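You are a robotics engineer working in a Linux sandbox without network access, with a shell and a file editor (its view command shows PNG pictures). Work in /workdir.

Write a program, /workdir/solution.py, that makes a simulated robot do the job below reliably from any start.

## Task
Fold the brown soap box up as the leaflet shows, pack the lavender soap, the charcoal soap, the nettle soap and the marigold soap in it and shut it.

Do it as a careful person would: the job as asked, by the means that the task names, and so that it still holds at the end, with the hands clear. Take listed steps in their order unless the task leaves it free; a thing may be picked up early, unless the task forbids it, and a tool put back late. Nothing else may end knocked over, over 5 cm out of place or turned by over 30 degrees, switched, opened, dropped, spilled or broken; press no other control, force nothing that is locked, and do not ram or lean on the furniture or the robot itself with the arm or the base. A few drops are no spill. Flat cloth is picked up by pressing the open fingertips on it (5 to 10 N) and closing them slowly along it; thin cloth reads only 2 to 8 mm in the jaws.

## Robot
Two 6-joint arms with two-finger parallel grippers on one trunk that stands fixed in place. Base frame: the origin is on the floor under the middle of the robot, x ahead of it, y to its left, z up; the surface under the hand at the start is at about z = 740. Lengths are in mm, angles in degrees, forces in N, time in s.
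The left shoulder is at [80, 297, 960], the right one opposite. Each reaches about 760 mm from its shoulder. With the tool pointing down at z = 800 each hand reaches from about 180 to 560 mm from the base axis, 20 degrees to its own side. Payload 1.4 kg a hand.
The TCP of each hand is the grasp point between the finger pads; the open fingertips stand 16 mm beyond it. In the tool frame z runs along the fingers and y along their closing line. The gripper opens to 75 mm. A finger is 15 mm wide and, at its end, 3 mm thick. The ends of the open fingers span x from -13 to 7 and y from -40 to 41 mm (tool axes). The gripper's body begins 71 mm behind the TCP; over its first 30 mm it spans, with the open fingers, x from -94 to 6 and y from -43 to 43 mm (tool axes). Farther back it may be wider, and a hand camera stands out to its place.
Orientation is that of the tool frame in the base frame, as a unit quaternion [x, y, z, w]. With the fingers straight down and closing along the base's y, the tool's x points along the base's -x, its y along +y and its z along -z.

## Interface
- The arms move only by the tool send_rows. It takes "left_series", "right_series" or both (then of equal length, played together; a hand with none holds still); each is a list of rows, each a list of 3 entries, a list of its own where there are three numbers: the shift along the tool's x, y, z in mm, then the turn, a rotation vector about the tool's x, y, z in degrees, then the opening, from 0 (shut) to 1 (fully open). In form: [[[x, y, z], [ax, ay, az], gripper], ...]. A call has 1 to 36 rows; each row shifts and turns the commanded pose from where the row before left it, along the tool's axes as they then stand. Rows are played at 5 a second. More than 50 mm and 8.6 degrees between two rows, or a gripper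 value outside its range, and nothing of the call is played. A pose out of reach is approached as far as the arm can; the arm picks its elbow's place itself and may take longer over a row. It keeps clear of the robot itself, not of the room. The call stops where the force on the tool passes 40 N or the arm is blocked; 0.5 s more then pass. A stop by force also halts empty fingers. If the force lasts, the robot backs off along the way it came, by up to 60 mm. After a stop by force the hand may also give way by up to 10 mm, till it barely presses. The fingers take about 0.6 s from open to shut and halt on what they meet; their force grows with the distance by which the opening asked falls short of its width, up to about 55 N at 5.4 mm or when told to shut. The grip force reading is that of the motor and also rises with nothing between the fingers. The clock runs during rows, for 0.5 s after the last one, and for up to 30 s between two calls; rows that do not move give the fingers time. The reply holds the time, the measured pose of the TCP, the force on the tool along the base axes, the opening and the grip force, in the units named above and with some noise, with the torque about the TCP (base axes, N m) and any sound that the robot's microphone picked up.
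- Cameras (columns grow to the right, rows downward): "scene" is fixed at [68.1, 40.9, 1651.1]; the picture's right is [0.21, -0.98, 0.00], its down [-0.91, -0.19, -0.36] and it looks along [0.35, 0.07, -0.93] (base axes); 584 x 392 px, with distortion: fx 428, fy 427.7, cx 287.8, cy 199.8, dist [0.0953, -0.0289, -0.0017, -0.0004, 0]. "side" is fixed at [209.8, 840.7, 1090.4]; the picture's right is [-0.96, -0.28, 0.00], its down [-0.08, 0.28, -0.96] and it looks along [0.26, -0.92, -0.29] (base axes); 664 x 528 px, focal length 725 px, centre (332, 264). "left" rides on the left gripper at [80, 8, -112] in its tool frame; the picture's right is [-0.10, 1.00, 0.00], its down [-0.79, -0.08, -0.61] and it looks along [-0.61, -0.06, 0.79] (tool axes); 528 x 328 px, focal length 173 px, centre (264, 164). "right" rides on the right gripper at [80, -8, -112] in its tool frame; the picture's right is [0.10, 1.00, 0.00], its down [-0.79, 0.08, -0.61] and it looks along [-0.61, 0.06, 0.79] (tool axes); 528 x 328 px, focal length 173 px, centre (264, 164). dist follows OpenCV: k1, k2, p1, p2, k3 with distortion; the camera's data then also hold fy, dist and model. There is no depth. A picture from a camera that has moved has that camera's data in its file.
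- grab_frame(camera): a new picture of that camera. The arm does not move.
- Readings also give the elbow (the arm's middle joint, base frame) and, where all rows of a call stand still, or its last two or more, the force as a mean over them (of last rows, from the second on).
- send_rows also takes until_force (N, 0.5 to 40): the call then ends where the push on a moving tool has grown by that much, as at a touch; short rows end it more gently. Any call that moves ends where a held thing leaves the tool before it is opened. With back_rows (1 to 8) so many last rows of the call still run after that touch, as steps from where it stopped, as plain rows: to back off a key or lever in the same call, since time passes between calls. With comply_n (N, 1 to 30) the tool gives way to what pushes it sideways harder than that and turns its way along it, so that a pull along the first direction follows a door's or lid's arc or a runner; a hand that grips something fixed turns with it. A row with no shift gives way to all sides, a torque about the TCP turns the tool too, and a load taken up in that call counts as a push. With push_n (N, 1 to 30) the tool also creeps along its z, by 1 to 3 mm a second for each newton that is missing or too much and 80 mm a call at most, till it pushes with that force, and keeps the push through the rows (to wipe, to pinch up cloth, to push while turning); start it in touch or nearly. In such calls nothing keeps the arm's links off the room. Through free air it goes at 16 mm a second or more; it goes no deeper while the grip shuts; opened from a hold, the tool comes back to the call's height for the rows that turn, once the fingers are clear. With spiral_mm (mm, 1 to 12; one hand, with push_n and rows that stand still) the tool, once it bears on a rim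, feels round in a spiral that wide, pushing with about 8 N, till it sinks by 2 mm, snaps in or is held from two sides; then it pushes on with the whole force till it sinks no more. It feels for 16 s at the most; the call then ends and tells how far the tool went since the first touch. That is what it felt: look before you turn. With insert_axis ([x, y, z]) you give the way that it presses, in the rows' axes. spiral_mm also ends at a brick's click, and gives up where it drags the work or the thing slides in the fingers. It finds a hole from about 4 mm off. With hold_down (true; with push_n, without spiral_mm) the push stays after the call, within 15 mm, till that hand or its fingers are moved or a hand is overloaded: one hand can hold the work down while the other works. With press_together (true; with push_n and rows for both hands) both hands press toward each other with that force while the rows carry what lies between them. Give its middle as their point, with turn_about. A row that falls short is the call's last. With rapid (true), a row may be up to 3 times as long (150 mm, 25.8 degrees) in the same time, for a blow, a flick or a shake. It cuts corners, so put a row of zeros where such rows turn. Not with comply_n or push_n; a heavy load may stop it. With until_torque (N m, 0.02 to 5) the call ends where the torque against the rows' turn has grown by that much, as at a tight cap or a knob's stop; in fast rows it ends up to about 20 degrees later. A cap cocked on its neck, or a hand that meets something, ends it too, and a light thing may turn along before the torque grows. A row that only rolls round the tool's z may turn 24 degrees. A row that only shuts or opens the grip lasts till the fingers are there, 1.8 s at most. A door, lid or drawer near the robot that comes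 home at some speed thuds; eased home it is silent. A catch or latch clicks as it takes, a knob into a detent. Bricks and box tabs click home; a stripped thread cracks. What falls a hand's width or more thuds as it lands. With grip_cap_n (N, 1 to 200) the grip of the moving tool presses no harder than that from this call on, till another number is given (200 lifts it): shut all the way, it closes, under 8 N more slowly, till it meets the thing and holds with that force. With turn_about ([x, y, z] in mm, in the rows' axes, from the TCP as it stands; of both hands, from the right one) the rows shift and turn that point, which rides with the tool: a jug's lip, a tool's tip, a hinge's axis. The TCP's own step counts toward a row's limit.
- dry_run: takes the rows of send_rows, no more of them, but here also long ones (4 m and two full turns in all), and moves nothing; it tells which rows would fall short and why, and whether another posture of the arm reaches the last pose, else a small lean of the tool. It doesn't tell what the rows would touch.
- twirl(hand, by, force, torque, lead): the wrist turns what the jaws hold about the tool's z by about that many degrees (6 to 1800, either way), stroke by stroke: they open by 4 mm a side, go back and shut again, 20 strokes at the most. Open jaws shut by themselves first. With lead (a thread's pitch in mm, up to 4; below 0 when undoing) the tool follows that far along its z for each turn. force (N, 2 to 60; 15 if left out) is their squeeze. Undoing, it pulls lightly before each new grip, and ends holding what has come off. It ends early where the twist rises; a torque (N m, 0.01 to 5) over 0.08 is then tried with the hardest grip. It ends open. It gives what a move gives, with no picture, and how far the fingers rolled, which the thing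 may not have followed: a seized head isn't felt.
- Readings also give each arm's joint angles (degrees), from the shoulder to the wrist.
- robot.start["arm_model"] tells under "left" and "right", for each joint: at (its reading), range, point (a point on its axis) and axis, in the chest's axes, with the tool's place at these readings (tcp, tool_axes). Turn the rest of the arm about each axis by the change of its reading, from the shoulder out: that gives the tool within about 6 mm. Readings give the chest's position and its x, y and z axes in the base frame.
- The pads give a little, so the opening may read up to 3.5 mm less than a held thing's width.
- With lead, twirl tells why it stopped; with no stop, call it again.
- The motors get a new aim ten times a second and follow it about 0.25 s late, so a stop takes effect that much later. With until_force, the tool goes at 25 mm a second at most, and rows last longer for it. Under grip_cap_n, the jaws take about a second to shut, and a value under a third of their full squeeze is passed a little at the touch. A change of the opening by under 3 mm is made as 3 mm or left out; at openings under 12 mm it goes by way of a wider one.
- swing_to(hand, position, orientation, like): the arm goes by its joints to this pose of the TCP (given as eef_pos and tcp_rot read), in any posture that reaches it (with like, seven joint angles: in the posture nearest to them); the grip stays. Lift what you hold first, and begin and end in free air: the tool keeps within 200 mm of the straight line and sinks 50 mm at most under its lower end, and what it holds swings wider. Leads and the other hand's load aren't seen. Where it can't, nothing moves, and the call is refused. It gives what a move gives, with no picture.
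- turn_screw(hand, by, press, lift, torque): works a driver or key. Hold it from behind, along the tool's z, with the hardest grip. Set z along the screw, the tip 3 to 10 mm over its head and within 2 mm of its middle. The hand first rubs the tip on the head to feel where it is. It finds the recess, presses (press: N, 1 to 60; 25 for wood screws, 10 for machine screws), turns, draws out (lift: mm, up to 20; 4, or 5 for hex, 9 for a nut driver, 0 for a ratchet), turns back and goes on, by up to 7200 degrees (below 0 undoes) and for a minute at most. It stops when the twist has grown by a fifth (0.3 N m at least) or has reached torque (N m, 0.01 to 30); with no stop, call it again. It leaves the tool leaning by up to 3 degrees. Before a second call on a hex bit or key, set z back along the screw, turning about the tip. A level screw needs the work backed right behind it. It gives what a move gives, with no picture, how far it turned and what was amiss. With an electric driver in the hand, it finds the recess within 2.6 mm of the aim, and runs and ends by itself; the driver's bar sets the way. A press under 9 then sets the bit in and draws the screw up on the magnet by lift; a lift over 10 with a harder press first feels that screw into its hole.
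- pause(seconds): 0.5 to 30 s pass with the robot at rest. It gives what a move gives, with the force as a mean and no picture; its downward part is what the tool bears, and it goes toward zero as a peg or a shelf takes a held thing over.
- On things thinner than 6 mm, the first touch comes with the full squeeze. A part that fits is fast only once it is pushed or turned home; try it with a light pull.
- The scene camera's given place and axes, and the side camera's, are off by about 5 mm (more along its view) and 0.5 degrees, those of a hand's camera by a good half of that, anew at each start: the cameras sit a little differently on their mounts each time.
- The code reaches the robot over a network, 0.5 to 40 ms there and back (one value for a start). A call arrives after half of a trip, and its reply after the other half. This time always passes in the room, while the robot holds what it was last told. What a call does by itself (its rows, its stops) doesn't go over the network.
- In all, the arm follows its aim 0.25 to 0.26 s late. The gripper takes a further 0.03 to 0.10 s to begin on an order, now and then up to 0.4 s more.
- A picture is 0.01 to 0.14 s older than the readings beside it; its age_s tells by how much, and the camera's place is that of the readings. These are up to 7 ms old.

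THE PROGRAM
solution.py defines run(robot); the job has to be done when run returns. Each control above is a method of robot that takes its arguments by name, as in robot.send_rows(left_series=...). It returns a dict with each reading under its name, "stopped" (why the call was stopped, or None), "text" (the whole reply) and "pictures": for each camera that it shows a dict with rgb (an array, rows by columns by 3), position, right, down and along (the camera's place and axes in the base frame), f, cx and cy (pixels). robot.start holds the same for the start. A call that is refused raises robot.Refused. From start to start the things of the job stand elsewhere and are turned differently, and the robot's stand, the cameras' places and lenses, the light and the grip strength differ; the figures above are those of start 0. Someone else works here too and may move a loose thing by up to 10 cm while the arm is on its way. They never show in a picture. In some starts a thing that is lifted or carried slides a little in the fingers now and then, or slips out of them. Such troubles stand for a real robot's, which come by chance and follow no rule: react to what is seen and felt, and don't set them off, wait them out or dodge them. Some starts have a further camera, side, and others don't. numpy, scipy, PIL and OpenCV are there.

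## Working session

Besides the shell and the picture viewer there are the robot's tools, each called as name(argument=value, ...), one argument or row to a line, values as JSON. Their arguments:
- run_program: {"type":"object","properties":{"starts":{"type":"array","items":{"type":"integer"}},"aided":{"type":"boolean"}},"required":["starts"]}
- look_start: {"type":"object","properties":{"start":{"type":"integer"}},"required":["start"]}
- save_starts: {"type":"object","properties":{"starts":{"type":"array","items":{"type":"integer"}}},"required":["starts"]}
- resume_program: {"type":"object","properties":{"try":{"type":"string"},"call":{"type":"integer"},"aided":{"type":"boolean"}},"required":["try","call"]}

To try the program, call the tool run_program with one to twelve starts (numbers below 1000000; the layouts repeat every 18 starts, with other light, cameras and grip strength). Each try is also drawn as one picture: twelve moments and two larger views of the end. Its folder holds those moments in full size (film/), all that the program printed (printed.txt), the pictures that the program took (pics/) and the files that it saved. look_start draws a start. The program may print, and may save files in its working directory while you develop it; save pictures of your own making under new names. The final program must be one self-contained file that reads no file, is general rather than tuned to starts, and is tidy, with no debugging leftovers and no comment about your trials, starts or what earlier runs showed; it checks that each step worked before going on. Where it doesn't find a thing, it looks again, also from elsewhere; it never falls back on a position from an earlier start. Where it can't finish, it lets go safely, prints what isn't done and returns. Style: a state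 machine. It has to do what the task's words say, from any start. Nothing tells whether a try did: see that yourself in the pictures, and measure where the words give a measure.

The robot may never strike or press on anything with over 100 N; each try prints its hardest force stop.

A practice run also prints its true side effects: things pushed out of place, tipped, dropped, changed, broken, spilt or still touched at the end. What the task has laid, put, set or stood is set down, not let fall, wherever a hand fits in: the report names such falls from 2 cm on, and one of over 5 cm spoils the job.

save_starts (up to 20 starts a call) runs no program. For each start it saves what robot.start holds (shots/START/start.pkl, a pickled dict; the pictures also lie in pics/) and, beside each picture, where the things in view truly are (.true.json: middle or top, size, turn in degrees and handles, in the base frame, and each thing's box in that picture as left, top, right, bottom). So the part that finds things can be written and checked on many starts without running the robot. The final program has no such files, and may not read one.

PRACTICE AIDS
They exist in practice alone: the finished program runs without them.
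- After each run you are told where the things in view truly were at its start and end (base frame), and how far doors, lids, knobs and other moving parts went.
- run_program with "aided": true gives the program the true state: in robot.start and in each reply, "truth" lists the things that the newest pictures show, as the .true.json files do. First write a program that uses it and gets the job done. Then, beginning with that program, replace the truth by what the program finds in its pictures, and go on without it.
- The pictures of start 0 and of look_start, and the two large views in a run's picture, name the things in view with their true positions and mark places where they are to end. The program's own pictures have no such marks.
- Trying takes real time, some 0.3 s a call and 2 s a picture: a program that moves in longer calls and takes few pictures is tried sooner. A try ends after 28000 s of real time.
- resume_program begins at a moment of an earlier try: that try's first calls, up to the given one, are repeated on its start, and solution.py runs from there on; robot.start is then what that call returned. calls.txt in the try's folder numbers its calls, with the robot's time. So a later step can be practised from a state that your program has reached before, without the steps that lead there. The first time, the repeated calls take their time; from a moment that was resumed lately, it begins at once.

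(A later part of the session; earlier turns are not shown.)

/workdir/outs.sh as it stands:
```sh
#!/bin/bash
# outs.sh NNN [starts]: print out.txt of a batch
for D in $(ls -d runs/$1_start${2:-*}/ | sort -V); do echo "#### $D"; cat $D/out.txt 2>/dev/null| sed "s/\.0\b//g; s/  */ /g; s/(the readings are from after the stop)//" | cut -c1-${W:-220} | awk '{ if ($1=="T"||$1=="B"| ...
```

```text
truly, at the start (base frame, mm): brown soap box middle [420.0, 43.0, 741.0], turned -100.0 degrees; lavender soap middle [357.0, 259.0, 752.0], turned -73.0 degrees; brown soap box inside top [422.0, 42.0, 743.0], turned -100.0 degrees; charcoal soap middle [474.0, 243.0, 752.0], turned 45.0 degrees; nettle soap middle [628.0, -188.0, 752.0], turned 109.0 degrees; marigold soap middle [489.0, -209.0, 752.0], turned -65.0 degrees; brown soap box right front ear middle [307.0, -50.0, 741.0], turned to 0.0 degrees (shut 90.0, open 0.0); brown soap box right side middle [401.0, -67.0, 741.0], turned to 0.0 degrees (shut 90.0, open 0.0); brown soap box left front ear middle [346.0, 168.0, 741.0], turned to 0.0 degrees (shut 90.0, open 0.0); brown soap box inner wall middle [283.0, 67.0, 741.0], turned to -0.0 degrees (shut 90.0, open 0.0); brown soap box wall top middle [305.0, 63.0, 741.0], turned to -0.0 degrees (shut 90.0, open 0.0); brown soap box front wall middle [328.0, 59.0, 741.0], turned to -0.0 degrees (shut 90.0, open 0.0); brown soap box left side middle [439.0, 152.0, 741.0], turned to 0.0 degrees (shut 90.0, open 0.0); brown soap box right back ear middle [493.0, -83.0, 741.0], turned to 0.0 degrees (shut 90.0, open 0.0); brown soap box left back ear middle [531.0, 136.0, 741.0], turned to 0.0 degrees (shut 90.0, open 0.0); brown soap box back wall middle [512.0, 27.0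, 741.0], turned to -0.0 degrees (shut 90.0, open 0.0)
truly, at the end (base frame, mm): brown soap box middle [442.0, 41.0, 741.0], turned -95.0 degrees; lavender soap middle [357.0, 259.0, 752.0], turned -73.0 degrees; brown soap box inside top [443.0, 41.0, 743.0], turned -95.0 degrees; charcoal soap middle [455.0, 252.0, 752.0], turned 0.0 degrees; nettle soap middle [628.0, -188.0, 752.0], turned 109.0 degrees; marigold soap middle [489.0, -209.0, 752.0], turned -65.0 degrees; gift crate middle [458.0, 450.0, 756.0], turned -90.0 degrees; brown soap box left front ear middle [375.0, 120.0, 766.0], turned to 82.6 degrees (shut 90.0, open 0.0); brown soap box left side middle [451.0, 137.0, 761.0], turned to 76.7 degrees (shut 90.0, open 0.0); brown soap box inner wall middle [331.0, 51.0, 795.0], turned to 0.5 degrees (shut 90.0, open 0.0); brown soap box wall top middle [343.0, 50.0, 776.0], turned to 5.7 degrees (shut 90.0, open 0.0); brown soap box front wall middle [356.0, 49.0, 757.0], turned to 52.8 degrees (shut 90.0, open 0.0); brown soap box right side middle [433.0, -54.0, 761.0], turned to 78.5 degrees (shut 90.0, open 0.0); brown soap box right front ear middle [361.0, -24.0, 765.0], turned to 81.6 degrees (shut 90.0, open 0.0); brown soap box left back ear middle [517.0, 109.0, 765.0], turned to 94.7 degrees (shut 90.0, open 0.0); brown soap box right back ear middle [504.0, -39.0, 765.0], turned to 92.7 degrees (shut 90.0, open 0.0)
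truly, parts that move: brown soap box right front ear turns from 90 (shut) to 0 (open) degrees: 0 at the start, -74.7 to 159.5 on the way, 81.6 at the end; brown soap box right side turns from 90 (shut) to 0 (open) degrees: 0 at the start, 0 to 160.3 on the way, 78.5 at the end; brown soap box left front ear turns from 90 (shut) to 0 (open) degrees: 0 at the start, -35.1 to 161.6 on the way, 82.6 at the end; brown soap box inner wall turns from 90 (shut) to 0 (open) degrees: -0 at the start, -1 to 13.7 on the way, 0.5 at the end; brown soap box wall top turns from 90 (shut) to 0 (open) degrees: -0 at the start, -0 to 17.5 on the way, 5.7 at the end; brown soap box front wall turns from 90 (shut) to 0 (open) degrees: -0 at the start, -0 to 93.1 on the way, 52.8 at the end; brown soap box left side turns from 90 (shut) to 0 (open) degrees: 0 at the start, 0 to 149 on the way, 76.7 at the end; brown soap box right back ear turns from 90 (shut) to 0 (open) degrees: 0 at the start, -74.7 to 172.1 on the way, 92.7 at the end

start 86: the program ran to its end; ended at 1472 s after 955 calls; force stops 1, the hardest at 40 N; side effects: none; picture: runs/096_start86/film.png
truly, at the start (base frame, mm): brown soap box middle [372.0, -44.0, 741.0], turned -82.0 degrees; lavender soap middle [393.0, 221.0, 752.0], turned -177.0 degrees; brown soap box inside top [374.0, -44.0, 743.0], turned -82.0 degrees; charcoal soap middle [570.0, 206.0, 752.0], turned -120.0 degrees; nettle soap middle [306.0, -292.0, 752.0], turned 117.0 degrees; marigold soap middle [553.0, -248.0, 752.0], turned -21.0 degrees; brown soap box right front ear middle [293.0, -166.0, 741.0], turned to 0.0 degrees (shut 90.0, open 0.0); brown soap box right side middle [387.0, -154.0, 741.0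], turned to 0.0 degrees (shut 90.0, open 0.0); brown soap box right back ear middle [479.0, -141.0, 741.0], turned to 0.0 degrees (shut 90.0, open 0.0); brown soap box left side middle [357.0, 66.0, 741.0], turned to 0.0 degrees (shut 90.0, open 0.0); brown soap box front wall middle [279.0, -56.0, 741.0], turned to -0.0 degrees (shut 90.0, open 0.0); brown soap box left front ear middle [263.0, 53.0, 741.0], turned to 0.0 degrees (shut 90.0, open 0.0); brown soap box wall top middle [256.0, -60.0, 741.0], turned to -0.0 degrees (shut 90.0, open 0.0); brown soap box inner wall middle [234.0, -63.0, 741.0], turned to -0.0 degrees (shut 90.0, open 0.0); brown soap box left back ear middle [449.0, 79.0, 741.0], turned to 0.0 degrees (shut 90.0, open 0.0); brown soap box back wall middle [465.0, -31.0, 741.0], turned to -0.0 degrees (shut 90.0, open 0.0)
truly, at the end (base frame, mm): brown soap box middle [450.0, -1.0, 741.0], turned -84.0 degrees; lavender soap middle [477.0, 44.0, 755.0], turned 96.0 degrees; brown soap box inside top [452.0, -1.0, 743.0], turned -84.0 degrees; charcoal soap middle [420.0, 39.0, 755.0], turned -83.0 degrees; nettle soap middle [491.0, -40.0, 755.0], turned -84.0 degrees; marigold soap middle [431.0, -51.0, 755.0], turned 96.0 degrees; gift crate middle [408.0, 400.0, 756.0], turned -90.0 degrees; brown soap box left lid wing middle [444.0, 87.0, 794.0], turned to 86.0 degrees (shut 90.0, open 0.0); brown soap box right lid wing middle [463.0, -88.0, 794.0], turned to 86.3 degrees (shut 90.0, open 0.0); brown soap box left side middle [440.0, 90.0, 761.0], turned to 88.6 degrees (shut 90.0, open 0.0); brown soap box right side middle [460.0, -92.0, 761.0], turned to 89.0 degrees (shut 90.0, open 0.0); brown soap box lid flap middle [387.0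, -8.0, 823.0], turned to 63.3 degrees (shut 90.0, open 0.0); brown soap box wall top middle [379.0, -9.0, 781.0], turned to 83.5 degrees (shut 90.0, open 0.0); brown soap box front wall middle [376.0, -9.0, 761.0], turned to 89.2 degrees (shut 90.0, open 0.0); brown soap box inner wall middle [383.0, -8.0, 762.0], turned to 95.3 degrees (shut 90.0, open 0.0); brown soap box left back ear middle [513.0, 76.0, 761.0], turned to 90.0 degrees (shut 90.0, open 0.0)
truly, parts that move: brown soap box right front ear turns from 90 (shut) to 0 (open) degrees: 0 at the start, -20.6 to 158.9 on the way, 89.5 at the end; brown soap box right side turns from 90 (shut) to 0 (open) degrees: 0 at the start, 0 to 144 on the way, 89 at the end; brown soap box right back ear turns from 90 (shut) to 0 (open) degrees: 0 at the start, -20.5 to 172 on the way, 90 at the end; brown soap box left side turns from 90 (shut) to 0 (open) degrees: 0 at the start, 0 to 150.8 on the way, 88.6 at the end; brown soap box front wall turns from 90 (shut) to 0 (open) degrees: -0 at the start, -0 to 92 on the way, 89.2 at the end; brown soap box left front ear turns from 90 (shut) to 0 (open) degrees: 0 at the start, -41.4 to 162.3 on the way, 89.5 at the end; brown soap box wall top turns from 90 (shut) to 0 (open) degrees: -0 at the start, -0.6 to 92.1 on the way, 83.5 at the end; brown soap box inner wall turns from 90 (shut) to 0 (open) degrees: -0 at the start, -1.5 to 112.1 on the way, 95.3 at the end

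start 87: the program ran to its end; ended at 1153 s after 756 calls; force stops 0; side effects: none; picture: runs/096_start87/film.png
truly, at the start (base frame, mm): brown soap box middle [414.0, -55.0, 741.0], turned -92.0 degrees; lavender soap middle [320.0, 169.0, 752.0], turned -5.0 degrees; brown soap box inside top [415.0, -55.0, 743.0], turned -92.0 degrees; charcoal soap middle [465.0, 249.0, 752.0], turned -178.0 degrees; nettle soap middle [301.0, -337.0, 752.0], turned 161.0 degrees; marigold soap middle [539.0, -235.0, 752.0], turned -103.0 degrees; brown soap box left front ear middle [323.0, 59.0, 741.0], turned to 0.0 degrees (shut 90.0, open 0.0); brown soap box right front ear middle [315.0, -163.0, 741.0], turned to 0.0 degrees (shut 90.0, open 0.0); brown soap box right side middle [410.0, -166.0, 741.0], turned to 0.0 degrees (shut 90.0, open 0.0); brown soap box left side middle [418.0, 56.0, 741.0], turned to 0.0 degrees (shut 90.0, open 0.0); brown soap box front wall middle [320.0, -52.0, 741.0], turned to -0.0 degrees (shut 90.0, open 0.0); brown soap box wall top middle [297.0, -51.0, 741.0], turned to 0.0 degrees (shut 90.0, open 0.0); brown soap box inner wall middle [275.0, -50.0, 741.0], turned to 0.0 degrees (shut 90.0, open 0.0); brown soap box right back ear middle [503.0, -169.0, 741.0], turned to 0.0 degrees (shut 90.0, open 0.0); brown soap box left back ear middle [510.0, 53.0, 741.0], turned to 0.0 degrees (shut 90.0, open 0.0); brown soap box back wall middle [507.0, -58.0, 741.0], turned to -0.0 degrees (shut 90.0, open 0.0)
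truly, at the end (base frame, mm): brown soap box middle [380.0, -4.0, 741.0], turned -84.0 degrees; lavender soap middle [411.0, 41.0, 755.0], turned -84.0 degrees; brown soap box inside top [382.0, -4.0, 743.0], turned -84.0 degrees; charcoal soap middle [351.0, 34.0, 755.0], turned 96.0 degrees; nettle soap middle [419.0, -46.0, 755.0], turned -84.0 degrees; marigold soap middle [361.0, -50.0, 755.0], turned -84.0 degrees; gift crate middle [408.0, 400.0, 756.0], turned -90.0 degrees; brown soap box right front ear middle [317.0, -79.0, 761.0], turned to 89.5 degrees (shut 90.0, open 0.0); brown soap box left side middle [371.0, 87.0, 761.0], turned to 89.7 degrees (shut 90.0, open 0.0); brown soap box right side middle [390.0, -95.0, 761.0], turned to 89.7 degrees (shut 90.0, open 0.0); brown soap box left lid wing middle [375.0, 84.0, 763.0], turned to 87.1 degrees (shut 90.0, open 0.0); brown soap box right lid wing middle [394.0, -91.0, 763.0], turned to 87.1 degrees (shut 90.0, open 0.0); brown soap box left front ear middle [303.0, 55.0, 761.0], turned to 89.5 degrees (shut 90.0, open 0.0); brown soap box left back ear middle [444.0, 72.0, 761.0], turned to 89.6 degrees (shut 90.0, open 0.0); brown soap box wall top middle [310.0, -12.0, 781.0], turned to 87.2 degrees (shut 90.0, open 0.0); brown soap box right back ear middle [458.0, -66.0, 761.0], turned to 89.6 degrees (shut 90.0, open 0.0)
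truly, parts that move: brown soap box left front ear turns from 90 (shut) to 0 (open) degrees: 0 at the start, -73.9 to 157.3 on the way, 89.5 at the end; brown soap box right front ear turns from 90 (shut) to 0 (open) degrees: 0 at the start, -37.3 to 162.2 on the way, 89.5 at the end; brown soap box right side turns from 90 (shut) to 0 (open) degrees: 0 at the start, -0.1 to 149.6 on the way, 89.7 at the end; brown soap box left side turns from 90 (shut) to 0 (open) degrees: 0 at the start, 0 to 160.1 on the way, 89.7 at the end; brown soap box front wall turns from 90 (shut) to 0 (open) degrees: -0 at the start, -0 to 91.5 on the way, 89.2 at the end; brown soap box wall top turns from 90 (shut) to 0 (open) degrees: 0 at the start, 0 to 97.7 on the way, 87.2 at the end; brown soap box inner wall turns from 90 (shut) to 0 (open) degrees: 0 at the start, -1.2 to 120.5 on the way, 91.8 at the end; brown soap box right back ear turns from 90 (shut) to 0 (open) degrees: 0 at the start, -37.3 to 172.1 on the way, 89.6 at the end

start 89: the program ran to its end; ended at 1106 s after 717 calls; force stops 0; side effects: none; picture: runs/096_start89/film.png
truly, at the start (base frame, mm): brown soap box middle [475.0, -24.0, 741.0], turned -86.0 degrees; lavender soap middle [366.0, 171.0, 752.0], turned 121.0 degrees; brown soap box inside top [477.0, -24.0, 743.0], turned -86.0 degrees; charcoal soap middle [590.0, 177.0, 752.0], turned 156.0 degrees; nettle soap middle [520.0, -225.0, 752.0], turned 0.0 degrees; marigold soap middle [517.0, -344.0, 752.0], turned 93.0 degrees; brown soap box right front ear middle [388.0, -142.0, 741.0], turned to 0.0 degrees (shut 90.0, open 0.0); brown soap box inner wall middle [337.0, -34.0, 741.0], turned to 0.0 degrees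 (shut 90.0, open 0.0); brown soap box wall top middle [359.0, -32.0, 741.0], turned to 0.0 degrees (shut 90.0, open 0.0); brown soap box front wall middle [382.0, -31.0, 741.0], turned to -0.0 degrees (shut 90.0, open 0.0); brown soap box right side middle [483.0, -135.0, 741.0], turned to 0.0 degrees (shut 90.0, open 0.0); brown soap box left front ear middle [373.0, 80.0, 741.0], turned to 0.0 degrees (shut 90.0, open 0.0); brown soap box left side middle [467.0, 87.0, 741.0], turned to 0.0 degrees (shut 90.0, open 0.0); brown soap box right back ear middle [576.0, -128.0, 741.0], turned to 0.0 degrees (shut 90.0, open 0.0); brown soap box back wall middle [569.0, -18.0, 741.0], turned to -0.0 degrees (shut 90.0, open 0.0); brown soap box left back ear middle [560.0, 93.0, 741.0], turned to 0.0 degrees (shut 90.0, open 0.0)
truly, at the end (base frame, mm): brown soap box middle [344.0, -21.0, 741.0], turned -89.0 degrees; lavender soap middle [380.0, 23.0, 755.0], turned 92.0 degrees; brown soap box inside top [346.0, -21.0, 743.0], turned -89.0 degrees; charcoal soap middle [318.0, 16.0, 755.0], turned 88.0 degrees; gift crate middle [458.0, 400.0, 756.0], turned -90.0 degrees; brown soap box right side middle [345.0, -113.0, 761.0], turned to 89.2 degrees (shut 90.0, open 0.0); brown soap box right lid wing middle [348.0, -109.0, 763.0], turned to 87.1 degrees (shut 90.0, open 0.0); brown soap box left side middle [343.0, 70.0, 761.0], turned to 89.3 degrees (shut 90.0, open 0.0); brown soap box left lid wing middle [346.0, 67.0, 763.0], turned to 87.1 degrees (shut 90.0, open 0.0); brown soap box wall top middle [273.0, -22.0, 781.0], turned to 86.5 degrees (shut 90.0, open 0.0); brown soap box lid middle [349.0, -21.0, 778.0], turned to 92.5 degrees (shut 90.0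, open 0.0); brown soap box inner wall middle [277.0, -22.0, 762.0], turned to 92.4 degrees (shut 90.0, open 0.0); brown soap box front wall middle [270.0, -22.0, 761.0], turned to 89.2 degrees (shut 90.0, open 0.0); brown soap box lid flap middle [280.0, -22.0, 760.0], turned to 87.6 degrees (shut 90.0, open 0.0); brown soap box back wall middle [418.0, -20.0, 761.0], turned to 89.8 degrees (shut 90.0, open 0.0)
truly, parts that move: brown soap box right front ear turns from 90 (shut) to 0 (open) degrees: 0 at the start, -37 to 162.3 on the way, 89.5 at the end; brown soap box inner wall turns from 90 (shut) to 0 (open) degrees: 0 at the start, -1.3 to 112.7 on the way, 92.4 at the end; brown soap box wall top turns from 90 (shut) to 0 (open) degrees: 0 at the start, -0.8 to 98.1 on the way, 86.5 at the end; brown soap box front wall turns from 90 (shut) to 0 (open) degrees: -0 at the start, -0 to 91.2 on the way, 89.2 at the end; brown soap box right side turns from 90 (shut) to 0 (open) degrees: 0 at the start, 0 to 149.4 on the way, 89.2 at the end; brown soap box left front ear turns from 90 (shut) to 0 (open) degrees: 0 at the start, -45.7 to 162.3 on the way, 89.5 at the end; brown soap box left side turns from 90 (shut) to 0 (open) degrees: 0 at the start, 0 to 151.9 on the way, 89.3 at the end; brown soap box right back ear turns from 90 (shut) to 0 (open) degrees: 0 at the start, -36.9 to 172.1 on the way, 89.7 at the end
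```

```bash
cd /workdir; for s in 72 76 86 80 85; do W=170 ./outs.sh 096 $s | sed -n '1,200p' | cut -c1-330 > v/o_$s.txt; done; for s in 72 76 86; do echo "#### $s"; sed -n '/fold_flap/,$p' v/o_$s.txt; done
```

```text
#### 72
 > fold_flap 536 T 364,58,-0 B=38 FL=62 
 > fold_wing 565 left T 364,58,-0 L=25 FL=54 LW=56 
 > fold_wing 591 right T 364,58,-0 FL=48 RW=56 
 > lower_lid 613 T 346,60,2 B=82 L=66 LW=87 RW=90 
 > tuck_flap 636 T 338,54,1 B=90 L=87 FL=23 LBE=94 
 > lift_lid 663 T 352,51,1 B=85 L=80 FL=27 LBE=89 RBE=89 ERR LW+15
 > lift_lid 677 T 359,50,1 
 > tuck_flap 691 T 371,51,-5 B=91 L=87 FL=24 
 > lift_lid 718 T 381,48,-5 B=85 L=78 FL=30 
GAVE UP tucking
#### 76
 > fold_flap 561
 l 572 86,42,189 tip 87,39,189 rot 0,0,0 F -3,-1,-1 w0 
 r 572 -71,-60,24 0,0,-10 tip -72,-64,22 rot 0,1,-1 F 0,0,9 w8.7 
## TROUBLE 575 folding_flap no card between the fingers T 367,-4,-2 RBE=89 
 > fold_flap 587 T 368,-4,-2 B=38 FL=64 
 > fold_wing 613 left T 368,-4,-2 L=24 LW=56 
 > fold_wing 639 right T 368,-4,-2 RW=56 
 > lower_lid 660 T 354,-3,-2 B=85 L=81 FL=50 LW=89 RW=88 ERR RW+18
 > lift_lid 682 T 359,-3,-2 L=75 
 > tuck_flap 696 T 375,-1,-2 T=93 I=86 FL=63 
 > tuck_flap 722 T 397,1,-1 
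 > tuck_flap 748 T 412,-0,-0 
 > tuck_flap 774 T 430,-3,-1 
GAVE UP tucking
#### 86
 > fold_flap 722 T 364,-18,2 FL=62 LBE=90 
 > fold_wing 751 left
 ! 771 ["left hand out of reach, : row 1 (row 1: the arm can't take that pose from this posture; short by 0 mm and 4 degrees)"]
 l 771 119,90,95 tip 122,90,99 rot 0,0,2 F 1,0,0 w20.1 
 r 771 -24,-48,27 0,0,-20 tip -23,-49,27 rot 0,0,0 F 0,-1,22 w0 
## TROUBLE 774 folding_wings a pose is out of reach T 364,-18,2 B=41 L=21 FL=56 LW=57 
 > fold_wing 787 right T 364,-18,2 RW=55 
 > lower_lid 808 T 354,-18,2 B=90 L=74 LW=86 RW=87 
 > tuck_flap 829 T 377,-13,4 FL=63 
 > tuck_flap 854 T 399,-7,6 
 > tuck_flap 880 T 417,-2,5 
 > tuck_flap 904 T 436,2,6 
 > tuck_flap 930 T 451,-0,6 
GAVE UP tucking
```

```bash
cd /workdir; W=200 ./outs.sh 096 80 | cut -c1-400; W=200 ./outs.sh 096 85 | sed -n '/pry_front/,$p' | cut -c1-300
```

```text
#### runs/096_start80/

survey 431,-37,-0 edge 210 room [170. 711.] stations [360 395 362]
off [ 1. -0.5 -0.3]
 > carry_soap 45 nettle right (463,-240,69) ->(450,-245) (0, 0, 0)
 > carry_soap 65 marigold right (357,-230,-66) ->(355,-245) (0, 0, 0) T 431,-37,-0 
 > raise_side 88 left T 431,-37,-0 LS=88 LFE=-38 LBE=-38 
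 > raise_side 127 right T 430,-37,-0 RS=86 RFE=-34 RBE=-34 
 > shift_box 165 360 T 361,-21,-0 
 > fold_ear 178 left 1 T 360,-19,-0 LBE=95 
 > fold_ear 200 right 1 T 359,-20,-0 RBE=94 
 > tip_tray 224 T 360,-21,-0 B=7 
 > shift_box 244 348 T 347,-20,-0 
 > tip_tray 258 T 349,-20,-0 
 > raise_back 278
 ! 281 ['stopped in row 4 (right hand): the force on the tool passed its limit at 40 N ; ']
 l 281 10,0,3 0,0,-22 tip 13,-4,11 rot -1,-1,0 F -1,1,0 w0 
 r 281 186,-127,0 0,2,-2 tip 184,-132,5 rot 0,1,0 F 4,-1,-1 w0 
## TROUBLE 284 easing_back stopped in row 4 (right hand): the force on the tool passed 
 ! 291 ['right hand out of reach, : row 4 (row 4: joint 4 at its end (1 is at the shoulder); short by 10 mm and 0 degrees)'] T 350,-21,-0 
 > raise_back 299
 ! 302 ['stopped in row 4 (right hand): the force on the tool passed its limit at 40 N ; ']
 l 302 10,0,3 0,0,-22 tip 15,-5,11 rot -1,-1,0 F 0,0,-1 w0 
 r 302 186,-127,0 0,2,-2 tip 186,-132,6 rot 0,0,0 F 6,-1,-1 w0 
## TROUBLE 305 easing_back stopped in row 4 (right hand): the force on the tool passed 
 ! 312 ['right hand out of reach, : row 4 (row 4: joint 4 at its end (1 is at the shoulder); short by 16 mm and 0 degrees)'] T 350,-23,-0 
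GAVE UP easing_back
 > pry_front 285 T 446,28,-5 F=20 
 > knead_front 302 T 445,30,-6 F=49 
 > knead_front 320 T 445,31,-6 
 > knead_front 339 T 444,32,-6 
 > knead_front 356 T 444,34,-6 
 > knead_front 374 T 443,35,-5 
 > knead_front 394 T 443,36,-5 
 > knead_front 412 T 442,37,-5 
GAVE UP raising_front
```

```bash
cd /workdir; ls; wc -l src/*.py; cat e.py
```

```text
__pycache__
dev.py
e.py
lab.py
last.sh
mk.sh
mont.py
old
out.txt
outs.sh
ov.py
pics
runs
shots
show.py
solution.py
src
start0
sub.py
tab.py
tc.py
te.py
ts.py
tt.py
v
vb.sh
verb.txt
   120 src/a_geom.py
   168 src/b_arm.py
   110 src/c_view.py
   181 src/d_box.py
   113 src/d_soap.py
   195 src/d_track.py
   211 src/e_rig.py
   174 src/f_setup.py
   381 src/g_fold.py
   163 src/h_soap.py
   214 src/i_shut.py
   225 src/j_main.py
   179 src/y_dev.py
  2434 total
DEV.update(troubles=5, visits=5)
```

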